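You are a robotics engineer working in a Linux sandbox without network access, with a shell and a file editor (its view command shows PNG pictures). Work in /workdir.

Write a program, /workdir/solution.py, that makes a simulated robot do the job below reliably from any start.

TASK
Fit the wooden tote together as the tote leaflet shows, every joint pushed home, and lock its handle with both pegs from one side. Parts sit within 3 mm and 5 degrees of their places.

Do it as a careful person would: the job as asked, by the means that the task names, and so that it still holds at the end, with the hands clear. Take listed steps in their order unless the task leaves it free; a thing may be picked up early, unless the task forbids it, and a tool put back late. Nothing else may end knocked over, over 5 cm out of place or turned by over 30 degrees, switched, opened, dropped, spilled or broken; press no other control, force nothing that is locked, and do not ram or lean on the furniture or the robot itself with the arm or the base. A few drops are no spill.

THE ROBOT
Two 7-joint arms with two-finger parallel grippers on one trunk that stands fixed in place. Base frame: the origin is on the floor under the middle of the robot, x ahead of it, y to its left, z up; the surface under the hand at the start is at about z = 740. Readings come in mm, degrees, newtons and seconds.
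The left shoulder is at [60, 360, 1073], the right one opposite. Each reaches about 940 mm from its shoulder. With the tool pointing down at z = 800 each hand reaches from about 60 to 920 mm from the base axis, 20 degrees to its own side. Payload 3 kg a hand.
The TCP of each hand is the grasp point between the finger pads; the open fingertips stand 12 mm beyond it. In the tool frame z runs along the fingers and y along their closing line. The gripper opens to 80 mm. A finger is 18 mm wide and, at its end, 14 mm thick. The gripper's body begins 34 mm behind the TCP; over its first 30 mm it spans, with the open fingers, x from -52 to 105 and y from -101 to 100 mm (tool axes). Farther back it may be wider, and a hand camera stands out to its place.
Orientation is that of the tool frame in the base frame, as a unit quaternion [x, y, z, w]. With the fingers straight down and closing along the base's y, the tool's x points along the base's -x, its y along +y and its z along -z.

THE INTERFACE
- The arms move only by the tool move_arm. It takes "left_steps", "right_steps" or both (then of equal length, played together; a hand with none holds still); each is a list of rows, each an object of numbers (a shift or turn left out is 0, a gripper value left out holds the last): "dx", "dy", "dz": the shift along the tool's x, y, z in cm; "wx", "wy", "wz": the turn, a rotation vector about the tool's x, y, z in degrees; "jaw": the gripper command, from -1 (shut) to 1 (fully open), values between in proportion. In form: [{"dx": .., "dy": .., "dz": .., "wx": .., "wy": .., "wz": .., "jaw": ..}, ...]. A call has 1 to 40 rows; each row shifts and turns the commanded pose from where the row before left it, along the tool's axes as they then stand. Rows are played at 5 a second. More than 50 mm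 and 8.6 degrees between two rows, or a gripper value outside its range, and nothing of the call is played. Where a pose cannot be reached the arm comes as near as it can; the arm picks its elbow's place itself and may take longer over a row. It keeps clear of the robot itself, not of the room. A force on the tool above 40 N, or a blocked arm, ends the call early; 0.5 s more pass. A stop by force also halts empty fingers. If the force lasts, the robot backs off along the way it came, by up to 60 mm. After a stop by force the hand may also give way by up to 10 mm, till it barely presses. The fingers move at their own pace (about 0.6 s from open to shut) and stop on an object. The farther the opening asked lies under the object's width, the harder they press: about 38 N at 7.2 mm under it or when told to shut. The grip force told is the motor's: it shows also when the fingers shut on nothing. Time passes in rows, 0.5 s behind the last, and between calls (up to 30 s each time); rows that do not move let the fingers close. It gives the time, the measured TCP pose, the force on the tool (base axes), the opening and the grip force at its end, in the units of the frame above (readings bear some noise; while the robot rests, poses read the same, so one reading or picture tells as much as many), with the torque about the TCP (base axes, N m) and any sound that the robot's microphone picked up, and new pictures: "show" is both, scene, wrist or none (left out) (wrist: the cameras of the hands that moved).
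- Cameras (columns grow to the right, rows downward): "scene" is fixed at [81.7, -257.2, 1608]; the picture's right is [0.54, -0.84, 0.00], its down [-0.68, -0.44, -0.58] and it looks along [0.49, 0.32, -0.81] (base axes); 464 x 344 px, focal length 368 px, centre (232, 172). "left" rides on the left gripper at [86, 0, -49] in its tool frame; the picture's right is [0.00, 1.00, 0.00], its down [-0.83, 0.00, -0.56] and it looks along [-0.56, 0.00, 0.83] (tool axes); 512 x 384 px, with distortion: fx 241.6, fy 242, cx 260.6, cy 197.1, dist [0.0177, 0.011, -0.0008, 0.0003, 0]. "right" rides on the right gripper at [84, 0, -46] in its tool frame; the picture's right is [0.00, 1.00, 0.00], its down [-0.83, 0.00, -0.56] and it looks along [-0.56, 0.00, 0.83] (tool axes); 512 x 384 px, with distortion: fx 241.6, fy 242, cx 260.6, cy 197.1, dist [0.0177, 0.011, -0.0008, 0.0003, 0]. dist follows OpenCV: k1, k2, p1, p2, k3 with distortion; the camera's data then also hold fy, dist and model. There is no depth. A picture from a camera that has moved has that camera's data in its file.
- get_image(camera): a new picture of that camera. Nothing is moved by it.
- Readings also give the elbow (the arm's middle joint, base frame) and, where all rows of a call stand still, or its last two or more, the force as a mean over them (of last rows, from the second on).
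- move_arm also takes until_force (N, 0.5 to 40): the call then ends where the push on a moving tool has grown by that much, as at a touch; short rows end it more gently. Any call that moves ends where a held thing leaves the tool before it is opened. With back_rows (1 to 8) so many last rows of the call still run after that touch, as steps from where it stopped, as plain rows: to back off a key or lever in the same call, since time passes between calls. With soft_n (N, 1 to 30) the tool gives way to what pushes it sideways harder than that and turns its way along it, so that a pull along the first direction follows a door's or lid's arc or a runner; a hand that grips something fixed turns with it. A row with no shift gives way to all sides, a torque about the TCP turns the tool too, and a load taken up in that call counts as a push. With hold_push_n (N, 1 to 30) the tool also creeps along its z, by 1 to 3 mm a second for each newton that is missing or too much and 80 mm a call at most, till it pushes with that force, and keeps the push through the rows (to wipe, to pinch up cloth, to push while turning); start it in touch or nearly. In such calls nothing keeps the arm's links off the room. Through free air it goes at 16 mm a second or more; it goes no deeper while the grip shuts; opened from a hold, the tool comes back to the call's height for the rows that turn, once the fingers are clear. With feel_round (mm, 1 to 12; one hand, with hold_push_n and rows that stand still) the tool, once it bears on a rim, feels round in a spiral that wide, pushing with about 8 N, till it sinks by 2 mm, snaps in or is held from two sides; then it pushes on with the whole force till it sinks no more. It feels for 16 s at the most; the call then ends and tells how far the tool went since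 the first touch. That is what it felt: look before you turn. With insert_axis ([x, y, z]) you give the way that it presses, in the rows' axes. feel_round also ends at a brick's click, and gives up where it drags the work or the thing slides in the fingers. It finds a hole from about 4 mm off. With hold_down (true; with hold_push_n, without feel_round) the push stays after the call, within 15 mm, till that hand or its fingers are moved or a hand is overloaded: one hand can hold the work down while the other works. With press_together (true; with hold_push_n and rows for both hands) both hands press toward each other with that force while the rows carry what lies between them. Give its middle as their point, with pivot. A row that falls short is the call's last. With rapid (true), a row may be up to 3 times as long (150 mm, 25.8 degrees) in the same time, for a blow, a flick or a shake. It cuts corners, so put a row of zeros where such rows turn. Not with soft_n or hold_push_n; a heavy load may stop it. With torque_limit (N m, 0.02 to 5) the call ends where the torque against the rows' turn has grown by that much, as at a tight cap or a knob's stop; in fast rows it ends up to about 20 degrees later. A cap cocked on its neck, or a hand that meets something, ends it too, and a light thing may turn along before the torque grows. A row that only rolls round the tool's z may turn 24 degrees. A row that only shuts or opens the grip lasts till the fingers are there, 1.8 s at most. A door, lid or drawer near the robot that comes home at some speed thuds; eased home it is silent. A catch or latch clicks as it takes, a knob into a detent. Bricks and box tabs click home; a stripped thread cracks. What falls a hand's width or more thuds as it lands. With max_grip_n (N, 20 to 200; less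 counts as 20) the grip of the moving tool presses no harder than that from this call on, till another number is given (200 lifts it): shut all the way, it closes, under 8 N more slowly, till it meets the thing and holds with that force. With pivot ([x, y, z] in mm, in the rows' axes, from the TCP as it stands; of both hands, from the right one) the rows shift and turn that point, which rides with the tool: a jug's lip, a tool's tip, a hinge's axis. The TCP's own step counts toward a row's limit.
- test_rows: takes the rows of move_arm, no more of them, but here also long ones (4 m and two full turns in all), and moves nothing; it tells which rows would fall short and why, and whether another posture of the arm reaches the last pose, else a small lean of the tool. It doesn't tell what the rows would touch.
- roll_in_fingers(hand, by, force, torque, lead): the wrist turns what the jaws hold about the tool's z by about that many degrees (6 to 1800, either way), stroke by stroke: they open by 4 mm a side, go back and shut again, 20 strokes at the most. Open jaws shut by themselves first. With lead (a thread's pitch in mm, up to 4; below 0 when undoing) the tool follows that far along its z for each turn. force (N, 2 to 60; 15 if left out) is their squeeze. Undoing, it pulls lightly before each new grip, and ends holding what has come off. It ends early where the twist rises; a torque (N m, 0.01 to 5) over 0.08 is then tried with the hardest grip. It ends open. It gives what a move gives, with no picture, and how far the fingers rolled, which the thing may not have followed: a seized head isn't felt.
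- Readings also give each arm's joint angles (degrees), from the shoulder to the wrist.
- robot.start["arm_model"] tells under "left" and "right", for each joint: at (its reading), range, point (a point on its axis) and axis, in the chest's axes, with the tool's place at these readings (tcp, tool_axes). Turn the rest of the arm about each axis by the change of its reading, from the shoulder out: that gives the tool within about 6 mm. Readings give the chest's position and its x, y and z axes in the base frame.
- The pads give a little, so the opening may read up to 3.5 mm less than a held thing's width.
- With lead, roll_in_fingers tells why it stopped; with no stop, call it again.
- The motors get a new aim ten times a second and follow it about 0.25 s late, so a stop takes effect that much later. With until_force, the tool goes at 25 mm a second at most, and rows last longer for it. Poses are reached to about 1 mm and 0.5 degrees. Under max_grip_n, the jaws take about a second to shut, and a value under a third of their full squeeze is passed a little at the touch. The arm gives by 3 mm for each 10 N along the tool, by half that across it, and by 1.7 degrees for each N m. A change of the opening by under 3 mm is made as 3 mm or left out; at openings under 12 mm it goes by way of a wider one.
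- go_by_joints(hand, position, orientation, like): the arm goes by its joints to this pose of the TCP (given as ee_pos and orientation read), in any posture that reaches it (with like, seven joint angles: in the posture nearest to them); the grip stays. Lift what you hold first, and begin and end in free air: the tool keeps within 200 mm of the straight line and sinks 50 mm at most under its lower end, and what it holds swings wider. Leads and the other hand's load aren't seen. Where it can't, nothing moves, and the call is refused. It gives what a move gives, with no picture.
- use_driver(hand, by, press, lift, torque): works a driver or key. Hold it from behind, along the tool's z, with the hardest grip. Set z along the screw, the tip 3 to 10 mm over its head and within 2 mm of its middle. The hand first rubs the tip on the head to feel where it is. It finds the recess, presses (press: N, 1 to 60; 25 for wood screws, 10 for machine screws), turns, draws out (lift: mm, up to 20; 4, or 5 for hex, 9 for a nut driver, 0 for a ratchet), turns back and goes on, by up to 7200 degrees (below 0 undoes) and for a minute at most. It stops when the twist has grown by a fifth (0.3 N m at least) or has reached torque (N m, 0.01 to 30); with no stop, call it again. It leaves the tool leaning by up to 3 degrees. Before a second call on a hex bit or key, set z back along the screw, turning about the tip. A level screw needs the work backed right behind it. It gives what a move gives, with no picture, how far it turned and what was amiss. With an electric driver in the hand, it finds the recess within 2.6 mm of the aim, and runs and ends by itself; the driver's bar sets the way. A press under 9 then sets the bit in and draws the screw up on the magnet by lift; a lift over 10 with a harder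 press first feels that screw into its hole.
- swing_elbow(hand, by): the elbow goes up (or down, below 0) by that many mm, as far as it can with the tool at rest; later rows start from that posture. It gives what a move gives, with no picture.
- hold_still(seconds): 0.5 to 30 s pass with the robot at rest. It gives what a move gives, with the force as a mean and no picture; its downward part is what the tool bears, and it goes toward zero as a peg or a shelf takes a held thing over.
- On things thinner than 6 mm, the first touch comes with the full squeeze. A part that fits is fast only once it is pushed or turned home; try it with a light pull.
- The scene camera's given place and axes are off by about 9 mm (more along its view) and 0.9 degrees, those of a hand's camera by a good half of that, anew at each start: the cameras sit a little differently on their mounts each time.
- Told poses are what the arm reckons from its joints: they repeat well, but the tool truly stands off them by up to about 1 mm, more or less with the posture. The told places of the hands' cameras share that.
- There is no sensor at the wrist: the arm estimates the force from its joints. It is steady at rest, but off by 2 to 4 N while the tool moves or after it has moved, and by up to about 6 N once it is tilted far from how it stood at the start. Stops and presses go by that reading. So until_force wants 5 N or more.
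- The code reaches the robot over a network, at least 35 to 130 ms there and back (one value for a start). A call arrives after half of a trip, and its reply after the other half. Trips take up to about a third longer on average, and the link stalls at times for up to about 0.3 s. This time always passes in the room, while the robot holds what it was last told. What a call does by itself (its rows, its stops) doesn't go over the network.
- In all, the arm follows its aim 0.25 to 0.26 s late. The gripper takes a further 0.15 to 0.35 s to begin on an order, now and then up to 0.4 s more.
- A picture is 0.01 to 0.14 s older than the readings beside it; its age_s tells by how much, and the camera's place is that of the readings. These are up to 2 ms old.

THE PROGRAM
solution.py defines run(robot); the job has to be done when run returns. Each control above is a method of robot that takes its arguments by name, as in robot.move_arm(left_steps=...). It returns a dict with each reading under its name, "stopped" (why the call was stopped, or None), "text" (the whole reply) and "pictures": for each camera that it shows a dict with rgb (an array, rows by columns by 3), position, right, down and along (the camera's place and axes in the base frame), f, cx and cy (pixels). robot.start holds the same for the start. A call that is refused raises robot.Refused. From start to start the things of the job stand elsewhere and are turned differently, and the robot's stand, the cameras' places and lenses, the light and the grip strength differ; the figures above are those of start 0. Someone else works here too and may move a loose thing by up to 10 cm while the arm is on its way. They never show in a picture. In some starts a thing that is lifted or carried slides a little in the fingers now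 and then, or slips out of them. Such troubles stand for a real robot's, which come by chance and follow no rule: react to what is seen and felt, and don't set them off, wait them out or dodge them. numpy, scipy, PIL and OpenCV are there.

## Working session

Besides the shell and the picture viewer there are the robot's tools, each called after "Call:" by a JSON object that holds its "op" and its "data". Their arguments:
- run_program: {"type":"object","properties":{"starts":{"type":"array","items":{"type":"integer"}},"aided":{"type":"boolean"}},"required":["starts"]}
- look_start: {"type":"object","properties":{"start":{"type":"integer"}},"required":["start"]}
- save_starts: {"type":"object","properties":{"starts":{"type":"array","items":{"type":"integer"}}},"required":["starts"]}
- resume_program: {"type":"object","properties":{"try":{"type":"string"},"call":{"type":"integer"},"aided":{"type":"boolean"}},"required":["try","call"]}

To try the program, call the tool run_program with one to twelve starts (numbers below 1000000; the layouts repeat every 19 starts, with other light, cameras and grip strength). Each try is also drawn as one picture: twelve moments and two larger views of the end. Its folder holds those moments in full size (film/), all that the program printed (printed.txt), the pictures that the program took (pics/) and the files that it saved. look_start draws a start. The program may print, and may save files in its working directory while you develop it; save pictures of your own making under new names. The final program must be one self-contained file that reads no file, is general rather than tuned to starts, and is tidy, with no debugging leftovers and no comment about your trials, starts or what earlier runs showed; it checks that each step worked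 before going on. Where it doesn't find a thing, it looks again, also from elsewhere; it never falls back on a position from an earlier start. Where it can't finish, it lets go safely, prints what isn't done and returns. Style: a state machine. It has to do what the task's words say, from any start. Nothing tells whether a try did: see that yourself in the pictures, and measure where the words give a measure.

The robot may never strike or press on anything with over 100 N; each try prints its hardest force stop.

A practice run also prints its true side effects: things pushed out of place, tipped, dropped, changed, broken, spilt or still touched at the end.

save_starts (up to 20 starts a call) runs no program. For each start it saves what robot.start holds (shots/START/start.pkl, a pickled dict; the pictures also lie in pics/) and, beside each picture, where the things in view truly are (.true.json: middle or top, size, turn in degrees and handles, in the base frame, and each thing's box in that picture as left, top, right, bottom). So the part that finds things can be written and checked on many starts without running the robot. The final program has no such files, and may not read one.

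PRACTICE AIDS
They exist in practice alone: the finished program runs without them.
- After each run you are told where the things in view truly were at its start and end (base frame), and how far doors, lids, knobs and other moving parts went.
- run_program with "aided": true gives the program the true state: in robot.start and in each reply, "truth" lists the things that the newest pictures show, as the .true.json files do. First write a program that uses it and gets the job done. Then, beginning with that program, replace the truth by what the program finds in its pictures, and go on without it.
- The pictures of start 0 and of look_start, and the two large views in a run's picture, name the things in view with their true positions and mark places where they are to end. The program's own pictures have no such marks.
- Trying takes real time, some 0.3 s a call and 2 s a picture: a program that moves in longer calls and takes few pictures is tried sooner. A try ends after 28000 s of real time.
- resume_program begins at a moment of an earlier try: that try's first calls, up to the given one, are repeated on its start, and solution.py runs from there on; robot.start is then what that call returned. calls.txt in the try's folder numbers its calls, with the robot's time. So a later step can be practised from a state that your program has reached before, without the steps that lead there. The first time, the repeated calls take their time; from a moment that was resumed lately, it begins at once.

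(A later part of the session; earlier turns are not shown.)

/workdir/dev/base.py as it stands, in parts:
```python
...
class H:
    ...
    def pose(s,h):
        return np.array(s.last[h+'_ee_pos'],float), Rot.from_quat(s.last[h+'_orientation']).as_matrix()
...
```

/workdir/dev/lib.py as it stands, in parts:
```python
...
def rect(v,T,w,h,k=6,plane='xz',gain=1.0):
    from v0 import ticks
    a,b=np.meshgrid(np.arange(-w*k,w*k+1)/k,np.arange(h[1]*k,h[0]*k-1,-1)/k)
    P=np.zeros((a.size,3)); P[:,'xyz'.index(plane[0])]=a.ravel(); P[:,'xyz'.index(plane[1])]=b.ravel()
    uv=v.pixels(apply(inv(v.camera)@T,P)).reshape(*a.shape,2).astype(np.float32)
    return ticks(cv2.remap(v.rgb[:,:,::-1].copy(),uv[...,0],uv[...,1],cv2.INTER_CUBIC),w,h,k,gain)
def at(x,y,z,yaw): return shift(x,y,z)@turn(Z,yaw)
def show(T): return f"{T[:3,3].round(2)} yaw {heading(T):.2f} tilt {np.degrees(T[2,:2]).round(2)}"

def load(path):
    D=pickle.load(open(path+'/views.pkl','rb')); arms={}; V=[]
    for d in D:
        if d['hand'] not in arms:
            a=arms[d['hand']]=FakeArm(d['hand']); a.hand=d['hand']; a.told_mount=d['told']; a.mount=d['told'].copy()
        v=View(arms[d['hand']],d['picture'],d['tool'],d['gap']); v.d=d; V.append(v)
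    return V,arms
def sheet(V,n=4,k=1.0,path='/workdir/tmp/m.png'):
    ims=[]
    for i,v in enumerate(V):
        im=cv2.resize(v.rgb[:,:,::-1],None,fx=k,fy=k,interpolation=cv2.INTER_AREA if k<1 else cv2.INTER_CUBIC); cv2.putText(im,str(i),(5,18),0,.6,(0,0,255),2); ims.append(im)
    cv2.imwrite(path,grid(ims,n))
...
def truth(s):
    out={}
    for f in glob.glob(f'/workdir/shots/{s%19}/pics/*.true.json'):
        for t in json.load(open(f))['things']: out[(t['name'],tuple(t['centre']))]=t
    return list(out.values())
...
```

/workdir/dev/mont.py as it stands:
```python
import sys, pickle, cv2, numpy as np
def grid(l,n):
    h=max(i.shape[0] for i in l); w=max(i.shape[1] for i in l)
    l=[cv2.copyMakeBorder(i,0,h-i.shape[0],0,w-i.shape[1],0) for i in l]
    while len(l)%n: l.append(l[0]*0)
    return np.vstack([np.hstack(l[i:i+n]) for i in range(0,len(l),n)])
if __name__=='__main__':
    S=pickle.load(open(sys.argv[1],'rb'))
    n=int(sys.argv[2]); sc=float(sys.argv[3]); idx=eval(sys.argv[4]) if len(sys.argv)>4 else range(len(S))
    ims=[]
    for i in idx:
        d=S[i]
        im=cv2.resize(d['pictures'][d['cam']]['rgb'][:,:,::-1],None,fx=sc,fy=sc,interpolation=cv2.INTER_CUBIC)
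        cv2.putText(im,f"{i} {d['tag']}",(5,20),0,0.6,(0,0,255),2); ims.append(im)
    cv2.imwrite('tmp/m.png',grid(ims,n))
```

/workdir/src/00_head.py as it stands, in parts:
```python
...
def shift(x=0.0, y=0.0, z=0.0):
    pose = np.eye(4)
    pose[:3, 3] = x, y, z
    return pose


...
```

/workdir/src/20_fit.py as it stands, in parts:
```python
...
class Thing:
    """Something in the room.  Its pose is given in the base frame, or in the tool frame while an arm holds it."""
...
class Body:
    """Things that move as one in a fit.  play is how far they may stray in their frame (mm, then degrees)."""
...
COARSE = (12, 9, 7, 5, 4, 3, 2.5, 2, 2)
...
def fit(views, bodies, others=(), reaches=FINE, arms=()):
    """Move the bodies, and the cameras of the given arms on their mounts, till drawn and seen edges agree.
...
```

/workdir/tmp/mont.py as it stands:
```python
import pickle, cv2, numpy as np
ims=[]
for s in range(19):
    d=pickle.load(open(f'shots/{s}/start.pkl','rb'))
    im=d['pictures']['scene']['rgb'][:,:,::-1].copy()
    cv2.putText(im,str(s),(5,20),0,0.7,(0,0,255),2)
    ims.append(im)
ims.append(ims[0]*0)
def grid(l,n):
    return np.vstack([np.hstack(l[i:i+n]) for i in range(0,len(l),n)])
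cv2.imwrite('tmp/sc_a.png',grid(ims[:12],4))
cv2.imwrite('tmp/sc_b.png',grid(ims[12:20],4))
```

View /workdir/tmp/m.png

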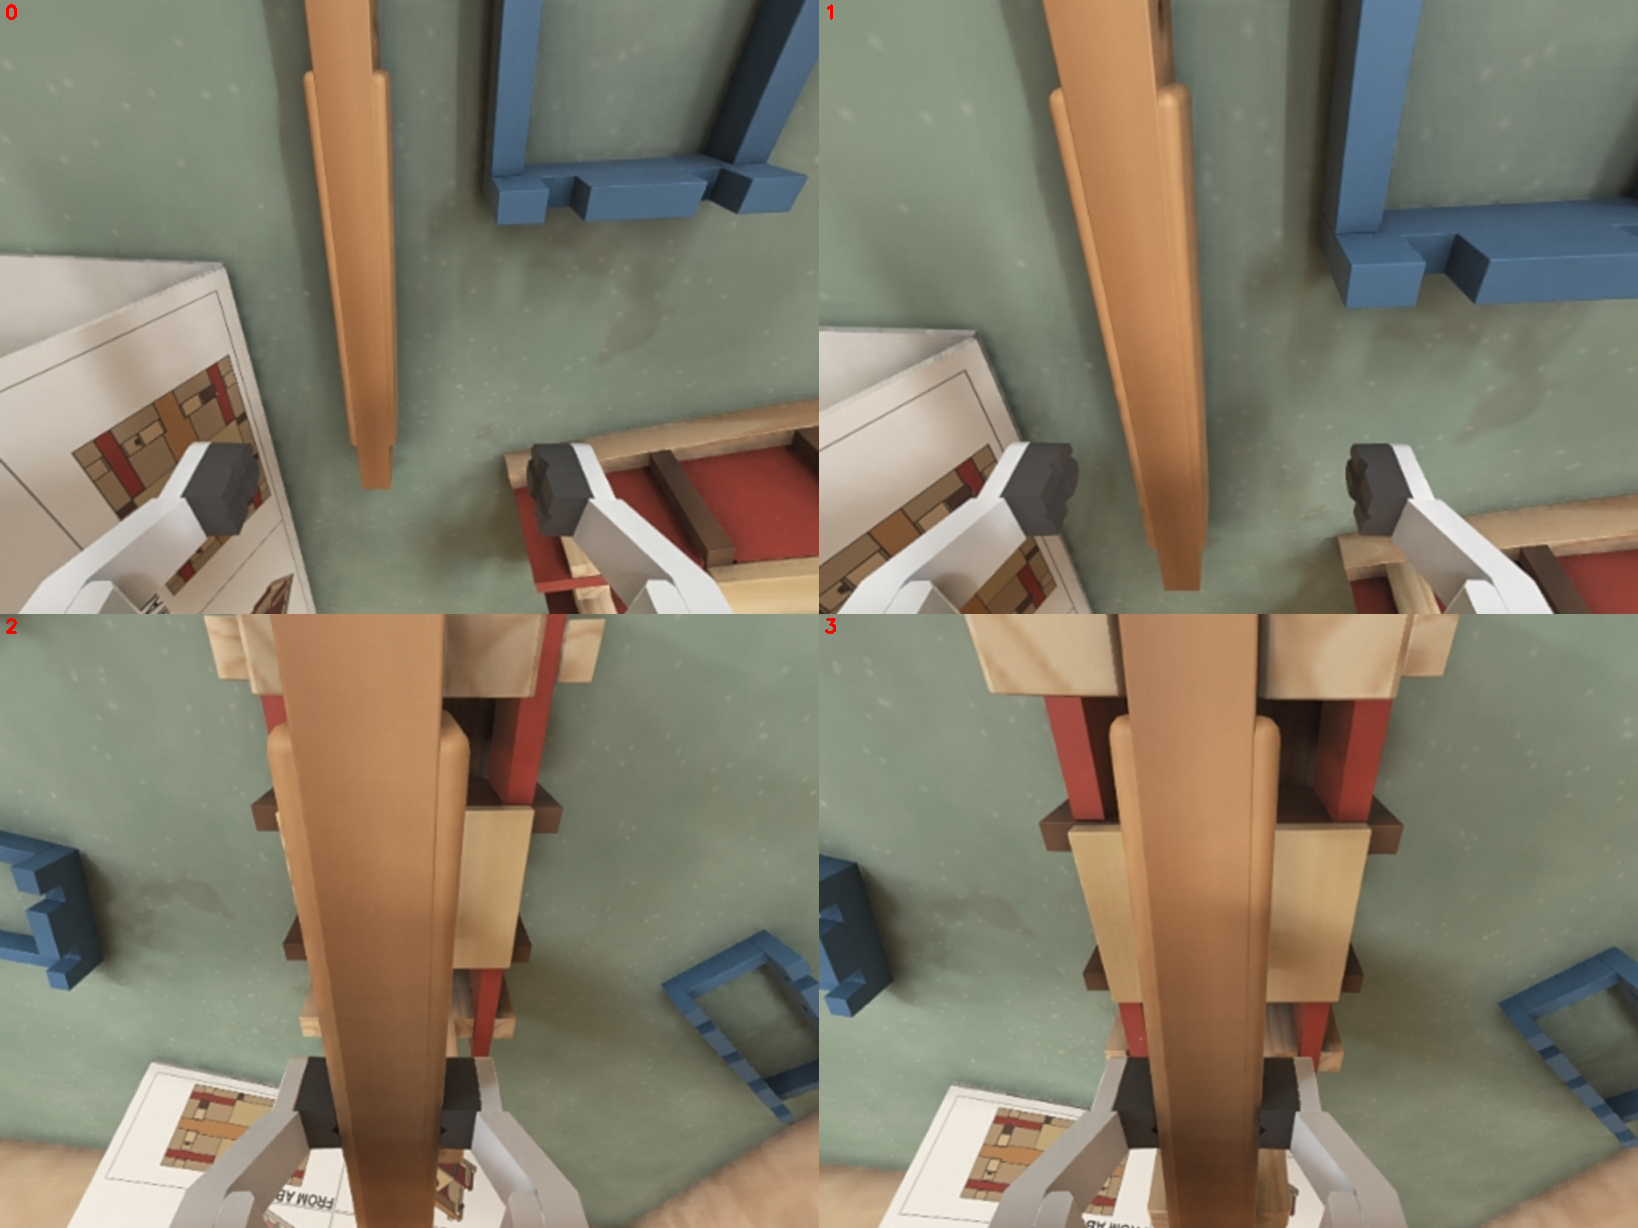

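View /workdir/runs/014_start0/film.png

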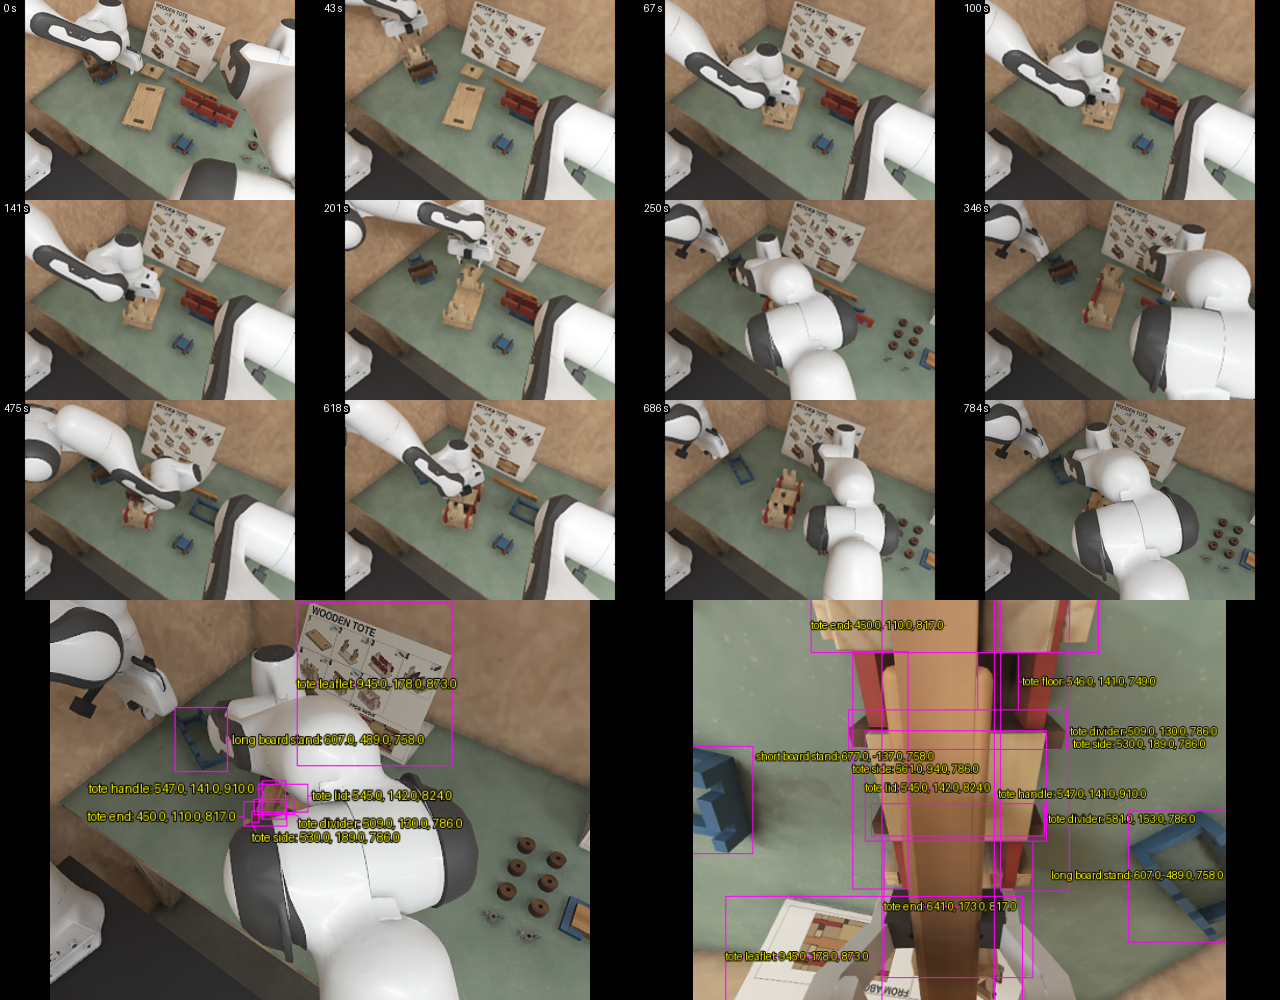

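```bash
cd /workdir/dev && cat > t7.py <<'E'
from lib import *
for t in truth(0): print(t['name'],t['centre'],t['size'],t['yaw'])
V,A=load('/workdir/runs/014_start0')
sheet([V[i] for i in (2,3,4,5,6,7,8,9,87)],3,1.2)
E
python t7.py | sort -u | grep -v -e spacer -e wing; ls ../runs ../tmp
```

```text
locking peg [465.0, -149.0, 760.0] [18.0, 18.0, 80.0] 88.0
locking peg [466.0, -100.0, 760.0] [18.0, 18.0, 80.0] 88.0
short board stand [677.0, -137.0, 758.0] [100.0, 144.0, 36.0] 3.0
tote divider [572.0, 420.0, 788.0] [140.0, 12.0, 56.0] -26.0
tote divider [595.0, 465.0, 788.0] [140.0, 12.0, 56.0] -26.0
tote end [618.0, 511.0, 819.0] [140.0, 18.0, 152.0] -26.0
tote end [641.0, 558.0, 819.0] [140.0, 18.0, 152.0] -26.0
tote floor [545.0, 138.0, 749.0] [260.0, 140.0, 18.0] -162.0
tote handle [776.0, -18.0, 755.0] [260.0, 26.0, 30.0] 90.0
tote lid [759.0, 242.0, 756.0] [88.0, 112.0, 33.0] 6.0
tote side [651.0, -138.0, 788.0] [260.0, 12.0, 56.0] -87.0
tote side [703.0, -136.0, 788.0] [260.0, 12.0, 56.0] -87.0
../runs:
002_start1
003_start6
004_start6
005_start6
006_start0
006_start4
006_start6
007_start1
007_start11
007_start16
008_start0
008_start11
008_start13
008_start15
008_start17
008_start18
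008_start2
008_start3
008_start5
008_start7
008_start8
008_start9
009_start0
010_start0
011_start0
012_start0
013_start0
014_start0

../tmp:
cal0.py
cal1.py
cal2.py
cal3.py
f1.png
f5.png
m.png
mont.py
mount.py
r1.py
r2.py
sc_a.png
sc_b.png
scenes.pkl
tab.py
```

View /workdir/tmp/m.png

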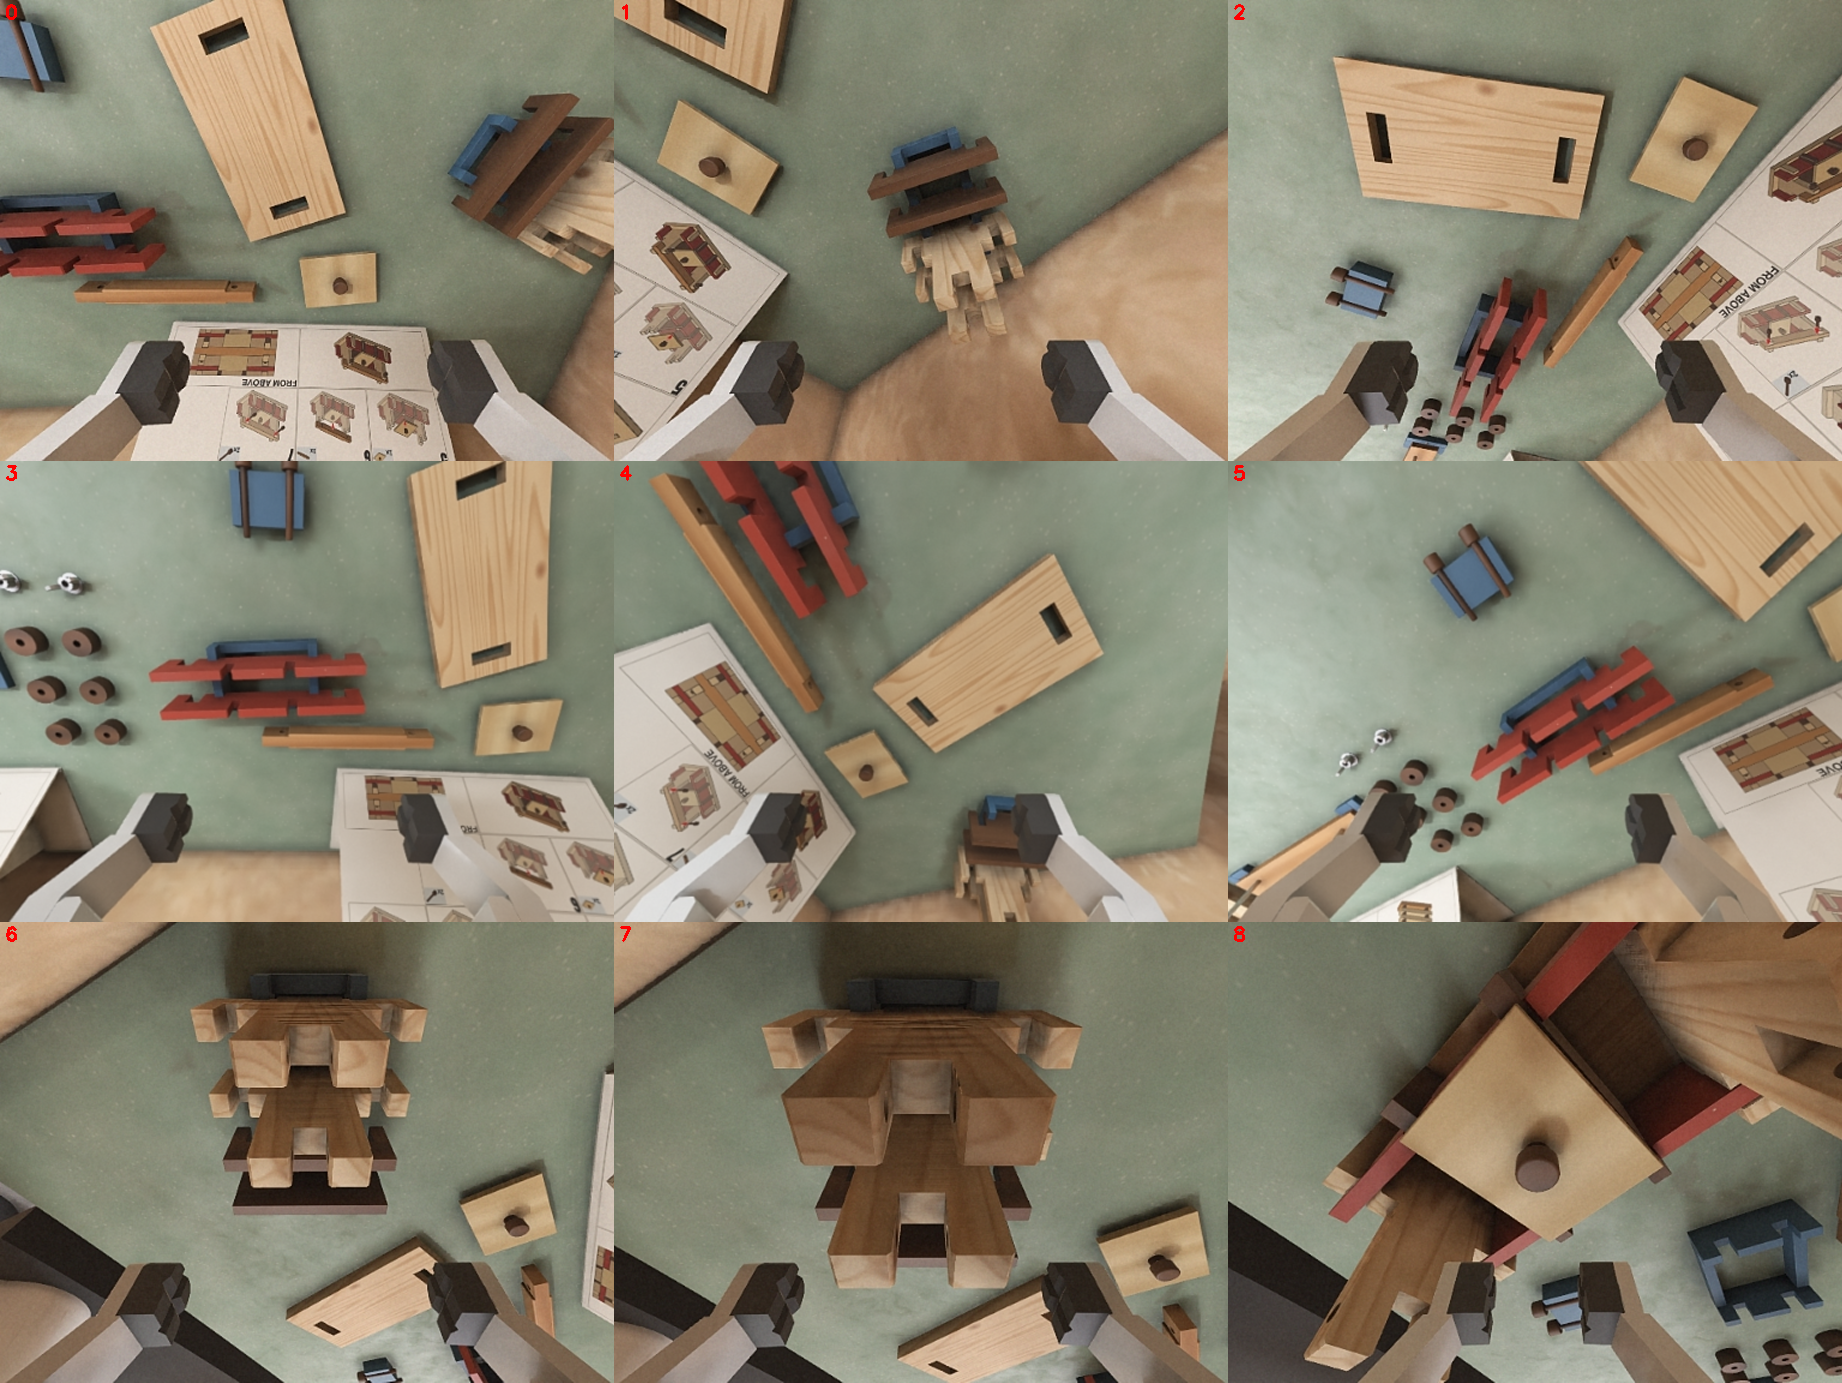

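```bash
cd /workdir/dev && cat > t7.py <<'E'
from lib import *
V,A=load('/workdir/runs/014_start0')
for v in V: v.arm.mount=v.d['mount']
h=Thing('handle',at(776,-18,755,90))
vs=[V[i] for i in (2,5,6,7,88,89,90)]
b=Body([h],np.array([5,5,1,.3,.3,3])); fit(vs,[b],(),COARSE); print(b.match,show(h.pose))
ims=[]
for i in (88,89,90):
    ims.append(rect(V[i],h.pose@shift(z=15),140,(-22,22),6,'xy'))
for i in (88,89,90):
    ims.append(rect(V[i],h.pose@shift(z=9),140,(-22,22),6,'xy'))
cv2.imwrite('../tmp/m.png',grid(ims,1))
E
python t7.py; grep -n "def ticks" -A12 v0.py
```

```text
0.8339774867973749 [775.41 -18.17 755.51] yaw 89.77 tilt [ 0.08 -0.57]
35:def ticks(im,w,h,k,gain=1.0):
36-    im=np.clip(im.astype(float)*gain,0,255).astype(np.uint8); ov=im.copy()
37-    for x in range(-(w//10)*10,w+1,10):
38-        cv2.line(ov,(int((x+w)*k),0),(int((x+w)*k),im.shape[0]),(255,255,0),1)
39-    for y in range(-(-h[0]//10)*10,h[1]+1,10):
40-        cv2.line(ov,(0,int((h[1]-y)*k)),(im.shape[1],int((h[1]-y)*k)),(255,255,0),1)
41-    im=cv2.addWeighted(im,0.7,ov,0.3,0)
42-    for x in range(-(w//10)*10,w+1,10): cv2.putText(im,str(x),(int((x+w)*k)+2,12),0,0.4,(0,0,255),1)
43-    for y in range(-(-h[0]//10)*10,h[1]+1,10): cv2.putText(im,str(y),(2,int((h[1]-y)*k)-2),0,0.4,(0,0,255),1)
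44-    return im
45-def search(v,uv,n,R):
46-    t=np.stack([-n[:,1],n[:,0]],1); ss=np.arange(-R-1,R+1.01,0.5)
47-    prof=0
```

View /workdir/tmp/m.png

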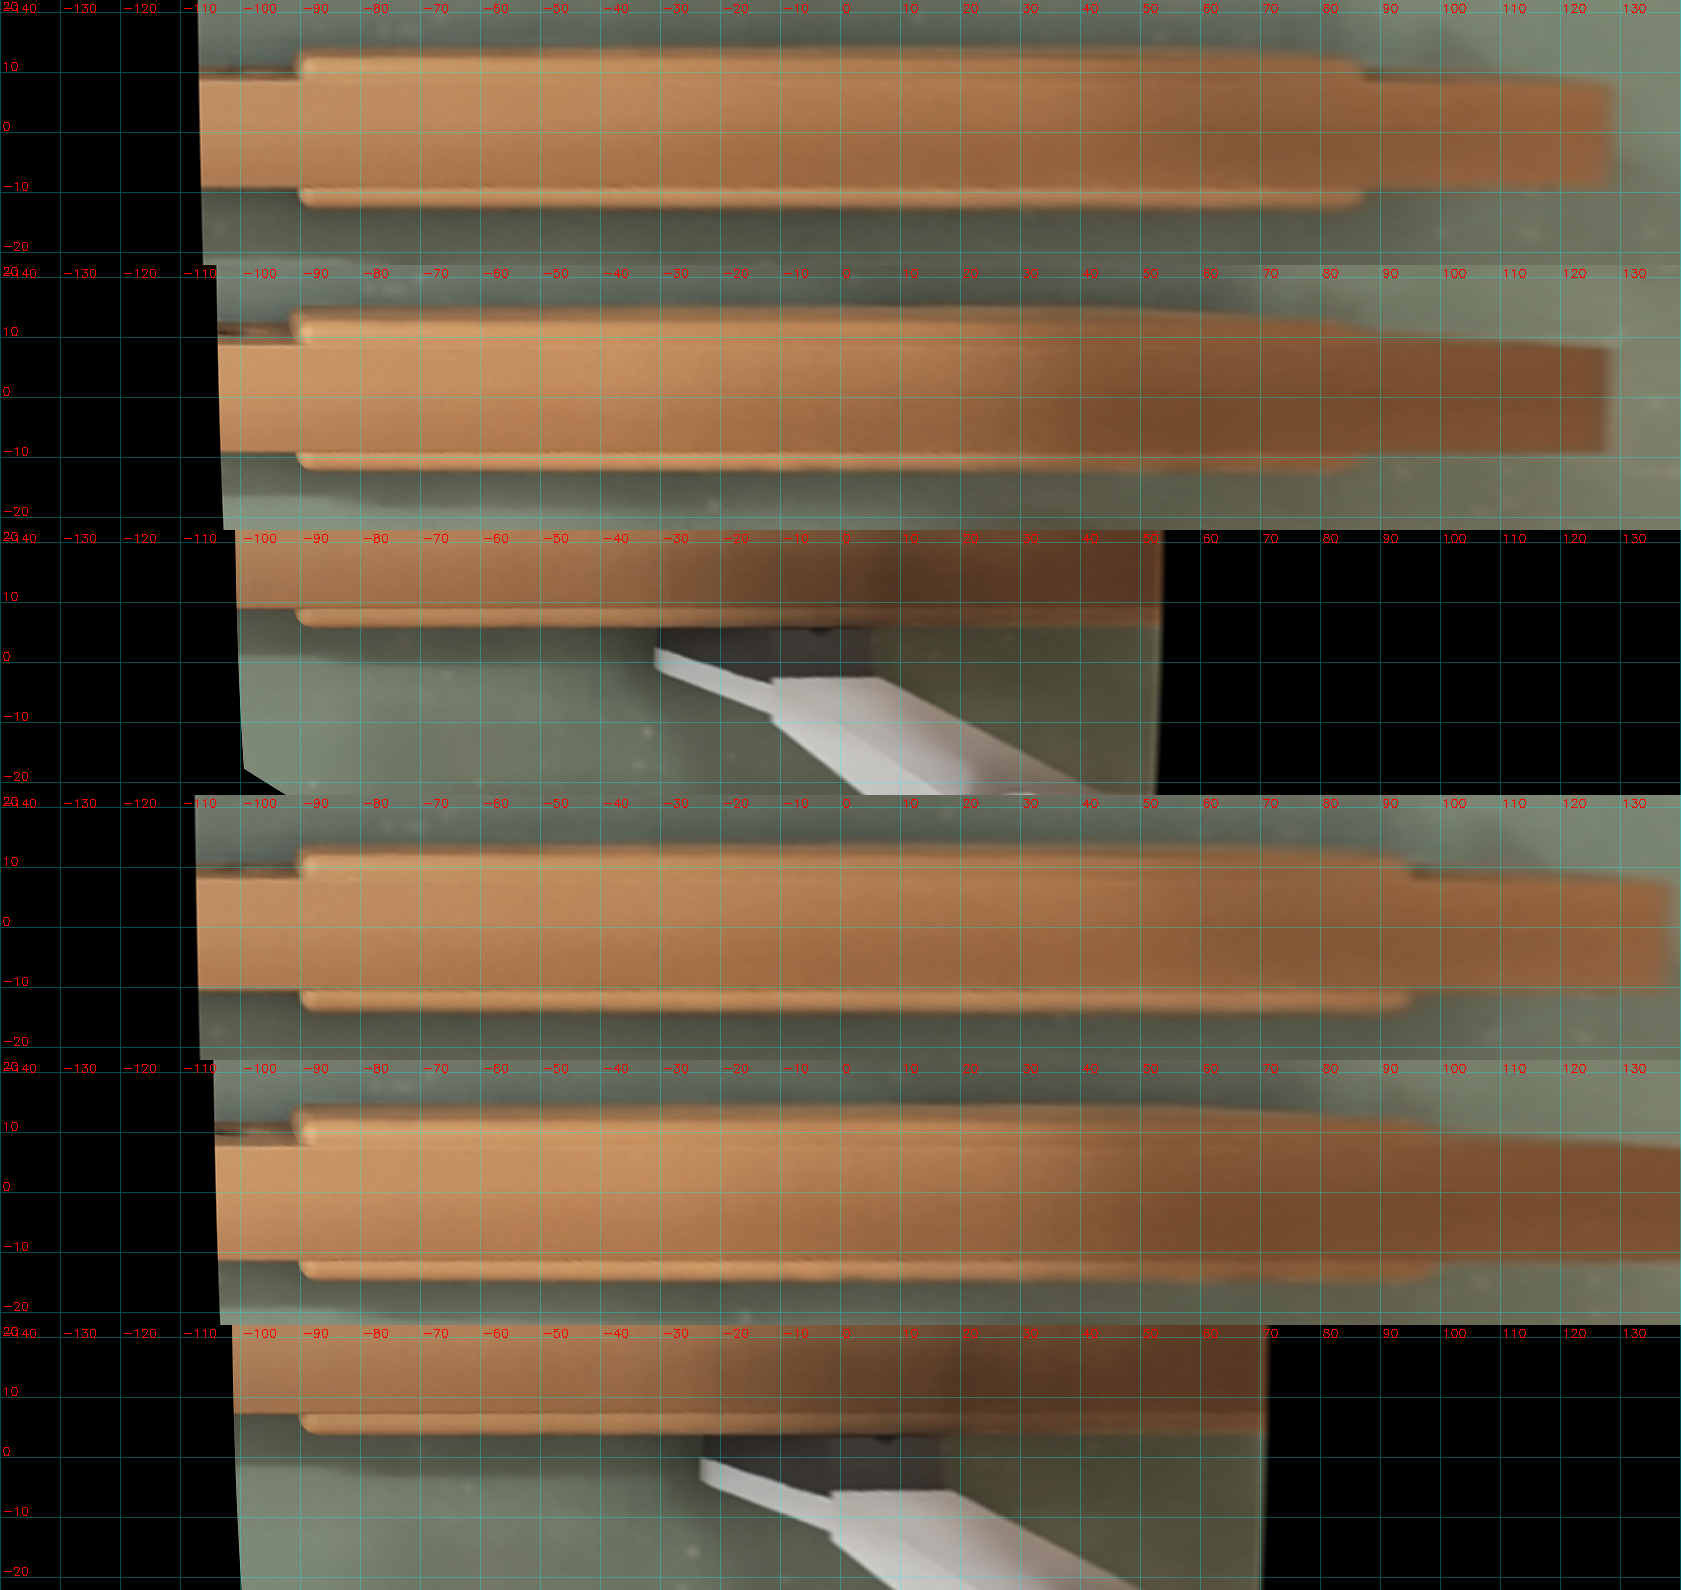

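```bash
cd /workdir && head -20 runs/014_start0/calls.txt | cut -c1-200; tail -3 runs/014_start0/calls.txt | cut -c1-200; ls -la --time-style=full-iso runs/014_start0 | head -12; cat runs/014_start0/printed.txt | head; head -60 runs/014_start0/log.txt | cut -c1-200
```

```text
1 1.8 s go_by_joints
2 2.6 s move_arm
3 4.2 s go_by_joints
4 5.0 s move_arm
5 6.0 s move_arm
6 7.4 s go_by_joints
7 8.2 s move_arm
8 9.2 s move_arm
9 11.9 s go_by_joints
10 12.7 s move_arm
11 13.7 s move_arm
12 15.8 s go_by_joints
13 16.6 s move_arm
14 19.2 s go_by_joints
15 19.9 s move_arm
16 20.9 s move_arm
17 23.1 s go_by_joints
18 23.9 s move_arm
19 24.8 s move_arm
20 27.7 s go_by_joints
635 782.0 s move_arm
636 783.0 s move_arm
637 784.2 s move_arm
total 62084
drwxr-xr-x  4 agent agent     4096 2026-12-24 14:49:52.830733749 +0000 .
drwxr-xr-x 30 agent agent     4096 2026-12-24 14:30:33.406678322 +0000 ..
-rw-r--r--  1 agent agent    13298 1970-01-01 00:00:00.000000000 +0000 calls.txt
drwxr-xr-x  2 agent agent     4096 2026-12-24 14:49:52.606733739 +0000 film
-rw-r--r--  1 agent agent  1420764 1970-01-01 00:00:00.000000000 +0000 film.png
-rw-r--r--  1 agent agent    18153 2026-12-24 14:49:18.510732109 +0000 log.txt
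drwxr-xr-x  2 agent agent    12288 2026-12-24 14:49:16.067065665 +0000 pics
-rw-r--r--  1 agent agent        0 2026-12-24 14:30:33.714867512 +0000 printed.txt
-rw-r--r--  1 agent agent    50144 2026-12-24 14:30:33.412305232 +0000 solution.py
-rw-r--r--  1 agent agent 62028554 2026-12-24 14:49:18.562732111 +0000 views.pkl
survey [np.float64(0.93), np.float64(0.9), np.float64(0.94), np.float64(0.88), np.float64(0.84), np.float64(0.93)] [array([ 0.4 , -1.92,  3.66]), array([  6.47,  -3.04, -15.75])]
wall 652.0 848.0
choose end left 0.0 ((0, 0, 113), -90, 0, 0, 0)
  see end 8 0.85 298 [ 0.46 -0.08 -0.26  0.09  0.15 -0.08]
  see end 9 0.83 453 [ 0.01  0.05  0.12  0.05 -0.01 -0.01]
  down None [-1.8 -0.1  1.3] [-0.11  0.19  0.02 -0.03  0.33 -0.08]
  gap 59.9 [-2.   0.   1.2]
  in hand 10 0.82 84 [-0.78  0.48 -0.06 -0.11  0.66 -0.33] [0.46 0.07 0.33 0.38 0.86 0.5 ]
  lift None [-1.  -0.8 -0.1] 59.9
  in hand 11 0.91 279 [ 0.34  0.03 -0.19  0.29 -1.07  0.29] [0.17 0.05 0.13 0.05 0.11 0.09]
  sight 12 held 0.94 279 [ 0.26 -0.    0.02  0.   -0.15  0.03] tote 0.92 114 [ 0.25 -0.13 -0.63  0.    0.01  0.07]
  sight 13 held 0.93 558 [-0.02 -0.    0.01  0.    0.01  0.  ] tote 0.95 177 [-0.03  0.19 -0.06  0.08 -0.03 -0.08]
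  askew [-0.86  0.53  0.13 -0.05  0.1   0.01]
    STOP left stopped in row 2 (left hand): the force on the tool changed by as much as was asked; the commanded pose now lies on the row's line, as far along as the tool got
    off (0, 0.7) [-0.19  0.59 18.94] -> [ 0.03  0.94 17.34] [-1.  1.  1.]
  sight 14 held 0.93 279 [-0.02  0.01  0.    0.01  0.01  0.01] tote 1.00 73 [ 0.   -0.07  0.02 -0.01  0.01  0.07]
    off (0, -0.7) [-0.16 -0.07 19.42] -> [ 0.24 -0.1  11.82] [-1.  1. -1.]
  sight 15 held 0.93 279 [ 0.   -0.   -0.01 -0.01  0.01 -0.01] tote 0.97 75 [ 0.05  0.11 -0.   -0.01  0.01 -0.03]
    STOP left stopped in row 2 (left hand): the force on the tool changed by as much as was asked; the commanded pose now lies on the row's line, as far along as the tool got
    off (0, 1.2) [ 0.08  1.17 19.35] -> [ 0.01  0.98 17.05] [-0.  0.  1.]
  sight 16 held 0.93 279 [ 0.01 -0.01  0.01  0.01 -0.01  0.  ] tote 0.99 73 [-0.4  -0.03  0.15 -0.    0.01 -0.  ]
    off (0, -1.2) [-0.35 -1.19 19.6 ] -> [-0.   -1.16 16.9 ] [-2.  3. 10.]
  sight 17 held 0.93 279 [-0.01  0.01 -0.    0.   -0.01 -0.01] tote 0.99 71 [ 0.37  0.19 -0.16 -0.01  0.02  0.03]
    STOP left stopped in row 2 (left hand): the force on the tool changed by as much as was asked; the commanded pose now lies on the row's line, as far along as the tool got
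    off (0, 1.8) [ 0.04  2.64 19.3 ] -> [ 0.16  2.55 17.3 ] [-0. -2.  1.]
  sight 18 held 0.94 279 [-0.02  0.   -0.01  0.01  0.01 -0.01] tote 1.00 71 [ 0.03 -0.05  0.    0.   -0.   -0.  ]
    off (0.8, 0) [ 1.29  0.37 18.6 ] -> [ 0.56  0.25 11.7 ] [-1. -0. -0.]
  sight 19 held 0.94 279 [ 0.   -0.    0.   -0.01 -0.   -0.  ] tote 1.00 73 [ 0.03  0.07 -0.03 -0.    0.    0.07]
    off (-1.3, 0) [-1.02  0.05 19.44] -> [-0.77  0.17 11.54] [-2.  0. -1.]
  sight 20 held 0.93 279 [ 0.02  0.   -0.   -0.   -0.01  0.  ] tote 0.99 73 [ 0.17 -0.3  -0.01 -0.02 -0.01 -0.17]
    STOP left stopped in row 2 (left hand): the force on the tool changed by as much as was asked; the commanded pose now lies on the row's line, as far along as the tool got
    off (2, 0) [ 2.61 -0.16 19.24] -> [ 2.86 -0.36 17.24] [-1. -0.  0.]
  sight 21 held 0.93 279 [-0.01 -0.    0.02  0.01 -0.06  0.02] tote 0.99 73 [-0.14  0.14  0.02 -0.02 -0.   -0.05]
    try (0, 0) [ 0.38  0.06 18.6 ]
    d 13 [-0.2 -0.1 13. ] [-1. -1.  0.]
    d 10 [ 0.2  0.  10. ] [-1. -0.  0.]
    d 4 [0.4 0.1 4. ] [-1. -1.  1.]
    d 1 [0.6 0.2 1.3] [-2. -2.  2.]
    d -2 [0.4 0.1 0.2] [-2. -1.  6.]
    d -6 [0.5 0.1 0.2] [-6.  1. 17.]
    d -12 [ 0.5  0.6 -0. ] [-8.  2. 31.]
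  seated 22 0.91 [ 0.1   0.41 -0.12  0.02  0.12 -0.09] [0.15 0.17 0.26 0.13 0.08 0.13]
choose end left 0.3 ((0, 0, 113), 90, -15, 0, 0)
  see end 23 0.85 328 [ 0.4   0.36 -0.25 -0.   -0.11 -0.1 ]
  see end 24 0.88 654 [ 0.04 -0.16  0.22  0.01 -0.    0.02]
  down None [0.7 1.2 3.1] [-0.5  -0.97 -0.98  0.12 -0.13 -0.01]
  gap 59.9 [0.4 1.3 3.3]
  in hand 25 0.87 278 [ 0.52  0.43  0.86 -0.35  0.19  0.1 ] [0.17 0.05 0.12 0.05 0.12 0.1 ]
  lift None [-0.1 -1.  -0.9] 59.9
  in hand 26 0.89 285 [ 0.    0.01  0.01  0.01 -0.01  0.01] [0.17 0.05 0.13 0.05 0.12 0.1 ]
  sight 27 held 0.91 288 [ 0.23  0.06 -0.02  0.03 -0.11 -0.08] tote 0.96 189 [-0.08  0.13  0.41 -0.19 -0.16 -0.08]
  sight 28 held 0.91 576 [-0. -0.  0. -0.  0.  0.] tote 0.97 386 [-0.05 -0.02 -0.   -0.1  -0.07 -0.08]
  askew [ 0.62  0.14 -0.23  0.29 -0.24 -0.4 ]
  sight 29 held 0.91 864 [ 0.01 -0.   -0.01 -0.   -0.01 -0.  ] tote 0.97 579 [-0.02  0.03 -0.05 -0.06 -0.   -0.02]
  askew [-0.38  0.44  0.19  0.02 -0.07  0.22]
    try (0, 0) [ 0.48  0.33 19.59]
    d 13 [ 0.4  0.4 13.5] [0. 0. 1.]
    d 10 [ 0.4  0.4 10.7] [-1.  0.  1.]
    d 4 [-0.1  0.2  4.1] [-1. -1.  1.]
    d 1 [0.1 0.1 1.2] [-1. -1.  1.]
```

```bash
cd /workdir && for r in runs/008_* runs/009* runs/01*; do echo $r $(stat -c %y $r/solution.py | cut -c12-19) $(stat -c %y $r/log.txt 2>/dev/null| cut -c12-19) $(tail -1 $r/calls.txt) $(ls $r/pics/*.png | wc -l); done; df -h /workdir | tail -1; sed -n 60,150p runs/014_start0/log.txt | cut -c1-170
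```

```text
runs/008_start0 13:57:23 13:57:51 15 27.0 s go_by_joints 9
runs/008_start11 13:58:32 13:59:01 15 26.4 s go_by_joints 9
runs/008_start13 13:57:21 13:57:48 15 24.9 s go_by_joints 9
runs/008_start15 13:58:12 13:58:36 15 25.4 s go_by_joints 9
runs/008_start17 13:57:24 13:57:52 15 26.0 s go_by_joints 9
runs/008_start18 13:58:36 13:59:02 15 25.7 s go_by_joints 9
runs/008_start2 13:57:56 13:58:23 15 26.8 s go_by_joints 9
runs/008_start3 13:58:11 13:58:36 15 26.0 s go_by_joints 9
runs/008_start5 13:58:56 13:59:20 15 25.0 s go_by_joints 9
runs/008_start7 13:58:09 13:58:32 15 25.6 s go_by_joints 9
runs/008_start8 13:57:24 13:57:52 15 26.4 s go_by_joints 9
runs/008_start9 13:58:56 13:59:22 15 25.8 s go_by_joints 9
runs/009_start0 14:12:57 14:20:21 304 398.8 s move_arm 68
runs/010_start0 14:22:31 14:22:56 22 29.5 s move_arm 9
runs/011_start0 14:23:36 14:24:56 56 80.6 s move_arm 16
runs/012_start0 14:26:20 14:27:02 66 62.1 s move_arm 3
runs/013_start0 14:28:08 14:28:51 52 47.2 s move_arm 28
runs/014_start0 14:30:33 14:49:18 637 784.2 s move_arm 106
/dev/vda        252G  1.9G   80G   3% /
    d 1 [0.1 0.1 1.2] [-1. -1.  1.]
    d -2 [-0.5 -0.1  0.6] [-2. -0.  4.]
    d -6 [-0.5 -0.1  0.6] [-5.  0. 14.]
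    d -12 [-0.9 -2.2  0.5] [-6.  1. 24.]
  seated 30 0.89 [-0.16 -0.33  0.16 -0.26  0.16  0.02] [0.13 0.14 0.19 0.12 0.07 0.11]
choose side right 1.5 ((0, 0, 42), 0, 0, 0, 0)
  see side 31 1.00 258 [-1.75  0.45  0.48  0.02  0.13 -0.12]
  see side 32 0.95 503 [-0.5  -0.06  0.5  -0.18  0.18  0.03]
  down None [ 2.3 -0.3  2. ] [ 0.78 -0.39 -1.01 -0.05 -0.04  0.27]
  gap 11.8 [ 2.2 -0.4  1.9]
  in hand 33 0.97 112 [-0.82  0.41  1.46  0.25 -0.11 -0.2 ] [0.36 0.07 0.25 0.1  0.19 0.06]
  lift None [ 1.2 -0.1 -0.8] 11.8
  in hand 34 0.95 112 [-0.23 -0.02  0.12 -0.08 -0.06  0.05] [0.38 0.07 0.25 0.11 0.19 0.06]
  sight 35 held 0.90 113 [-0.54 -0.19  0.36  0.01 -0.14  0.13] tote 0.89 217 [-0.69 -0.27  0.41  0.14  0.21  0.05]
  sight 36 held 0.92 226 [ 0.02  0.02 -0.    0.01  0.01 -0.01] tote 0.88 430 [-0.    0.03 -0.12  0.03  0.02 -0.02]
  askew [-0.85 -0.05  0.04 -0.02 -0.15 -0.35]
  sight 37 held 0.93 339 [-0.01  0.    0.   -0.    0.    0.  ] tote 0.89 645 [ 0.02 -0.13 -0.01  0.05  0.   -0.02]
  askew [ 0.87 -0.22  0.51  0.02 -0.16 -0.16]
    off (0, 0.9) [ 0.58  0.68 58.29] -> [ 0.17  0.53 22.99] [-1. -0. -0.]
  sight 38 held 0.95 113 [-0.01 -0.01 -0.   -0.03 -0.    0.02] tote 0.90 220 [ 0.08  0.1   0.22  0.16 -0.07 -0.07]
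    off (0, -1.5) [-0.36 -1.77 57.81] -> [-0.01 -1.02 26.73] [-6. -2.  9.]
  sight 39 held 0.95 113 [-0.07 -0.01  0.06 -0.12 -0.1   0.07] tote 0.87 217 [ 0.05 -0.17 -0.22 -0.09 -0.07  0.05]
    off (0, 2.2) [ 0.76  1.58 58.49] -> [ 0.7   1.86 26.69] [-2. -3.  7.]
  sight 40 held 0.95 113 [ 0.13  0.03 -0.11  0.04  0.15 -0.04] tote 0.81 164 [-0.28 -0.12 -0.09  0.07 -0.   -0.01]
    STOP right stopped in row 9 (right hand): the force on the tool changed by as much as was asked; the commanded pose now lies on the row's line, as far along as the to
    off (0.9, 0) [ 0.64  0.63 58.25] -> [-0.13  0.5  26.25] [-0. -1. -1.]
  sight 41 held 0.95 113 [ 0.06  0.01 -0.04  0.09 -0.03 -0.05] tote 0.90 219 [ 0.11 -0.07 -0.03  0.02 -0.05 -0.09]
    off (-1.5, 0) [-1.91  0.67 58.23] -> [-1.79  0.28 22.83] [-1. -2.  0.]
  sight 42 held 0.94 113 [-0.03  0.    0.01 -0.03 -0.02 -0.  ] tote 0.91 221 [ 0.27 -0.14  0.07  0.07  0.2   0.13]
    off (2.2, 0) [ 1.86  0.6  58.11] -> [ 3.28  0.57 27.92] [-3. -3. 10.]
  sight 43 held 0.95 113 [-0.1  -0.03  0.06  0.04  0.02  0.01] tote 0.85 214 [-0.27 -0.13 -0.05  0.15  0.03 -0.04]
    try (0, 0) [-0.24 -0.19 57.74]
    d 52 [-0.3 -0.2 51.9] [ 0. -1.  0.]
    d 46 [-0.2 -0.  46.1] [ 0. -1. -0.]
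    d 40 [-0.2  0.1 39.7] [ 0. -1. -0.]
    d 34 [-0.   0.2 34. ] [-1. -1. -0.]
    d 24 [-0.2  0.2 26.8] [-4. -3.  6.]
    try (0, 0.7) [ 0.55  0.6  58.24]
    d 52 [ 0.5  0.3 52. ] [-1. -1.  0.]
    d 46 [ 0.3  0.1 46.1] [-1. -0.  0.]
    d 40 [ 0.3  0.3 40.6] [-1. -1.  0.]
    d 34 [ 0.4  0.1 34.1] [-2. -1.  0.]
    d 24 [ 0.1  0.4 27. ] [-3. -3.  5.]
    d 16 [ 0.1  0.9 16.2] [-1. -0.  0.]
    d 10 [-0.1  1.2 10.6] [-1. -1.  1.]
    d 4 [0.1 0.9 4.4] [-1.  0.  0.]
    d 1 [0.2 1.  1.2] [0. 0. 1.]
    d -2 [0.6 0.8 0.4] [0. 0. 3.]
    d -6 [0.6 1.  0.3] [-1. -1. 12.]
    d -12 [0.8 1.2 0.2] [-5. -5. 22.]
  seated 45 0.98 [ 0.12  0.59 -0.47  0.05 -0.15 -0.  ] [0.69 0.12 0.74 0.15 0.3  0.05]
choose side right 1.0 ((0, 0, 42), 0, 0, 0, 0)
  see side 46 0.98 258 [-0.88  0.28  0.45 -0.04  0.06 -0.11]
  see side 47 0.96 499 [-1.21  0.11  0.14 -0.03  0.42 -0.04]
  down None [ 2.1 -0.8  1.8] [0.49 0.31 0.06 0.11 0.36 0.05]
  gap 11.8 [ 2.  -0.9  1.4]
  in hand 48 0.96 108 [-0.3   0.53 -0.38 -0.02 -1.05 -0.13] [0.38 0.11 0.56 0.12 0.43 0.09]
  lift None [ 1.4 -1.6 -1. ] 11.8
  in hand 49 0.86 105 [-0.03 -0.08  0.21 -0.04  0.18  0.05] [0.4  0.11 0.58 0.12 0.45 0.09]
  sight 50 held 0.91 108 [-0.38 -0.16  0.75  0.14  0.36  0.06] tote 0.90 376 [-0.03 -0.82 -0.2  -0.37  0.07 -0.12]
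  sight 51 held 0.95 216 [-0.03 -0.04  0.16 -0.01  0.15  0.04] tote 0.87 680 [-0.07 -0.11 -0.25 -0.07  0.01 -0.04]
  askew [-0.43  1.14  0.6   0.09 -0.27 -0.23]
  sight 52 held 0.91 333 [ 0.06  0.04 -0.34  0.02 -0.27 -0.03] tote 0.87 985 [-0.01 -0.04 -0.02 -0.03  0.   -0.01]
  askew [ 0.2  -0.68  0.68 -0.28  0.35  0.06]
  sight 53 held 0.92 444 [-0.   -0.   -0.01 -0.   -0.01  0.  ] tote 0.87 1291 [-0.01 -0.02 -0.05 -0.01  0.   -0.01]
    try (0, 0) [-0.51 -0.27 57.25]
    d 52 [-0.5 -0.2 51.8] [-0.  0.  1.]
    d 46 [-0.6  0.1 45.5] [0. 0. 0.]
    d 40 [-0.4 -0.1 39.6] [ 0.  0. -0.]
    d 34 [-0.9 -0.3 33.9] [ 1.  0. -0.]
    d 24 [-0.6 -0.2 27.3] [-3. -3.  6.]
    try (0, 0.7) [-0.27  0.49 57.34]
    d 52 [-0.3  0.3 52.2] [ 0.  0. -1.]
    d 46 [-0.3  0.2 46. ] [ 0. -1. -0.]
    d 40 [-0.5  0.2 39.7] [ 0. -0. -1.]
    d 34 [-0.5  0.1 33.8] [ 1. -0. -1.]
    d 24 [-0.1  0.1 27.4] [-3. -4.  6.]
    try (0, -0.7) [ 0.12 -0.78 57.45]
    d 52 [-0.5  0.  51.6] [ 0.  1. -0.]
    d 46 [-0.6  0.  45.7] [ 1. -1.  0.]
    d 40 [-0.2  0.  39.4] [ 1.  1. -0.]
    d 34 [-0.6 -0.5 33.6] [ 1.  0. -0.]
    d 24 [-1.1 -0.2 23.6] [ 0.  0. -1.]
    d 16 [-1.  -0.5 15.3] [ 1.  0. -0.]
    d 10 [-1.1 -0.3 10.1] [-0.  1. -1.]
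    d 4 [-0.9 -0.4  3.8] [-0.  1. -1.]
    d 1 [-0.8 -0.3  0.9] [ 0.  1. -1.]
    d -2 [-0.7 -0.2  0.9] [-3. -2.  6.]
    d -6 [-0.6  0.   0.8] [-6. -4. 13.]
    d -12 [-0.4  0.1  0.9] [-9. -8. 26.]
  seated 56 1.0 [ 0.43  0.18 -1.82  0.23 -0.69  0.18] [0.71 0.22 0.73 0.25 0.3  0.05]
```

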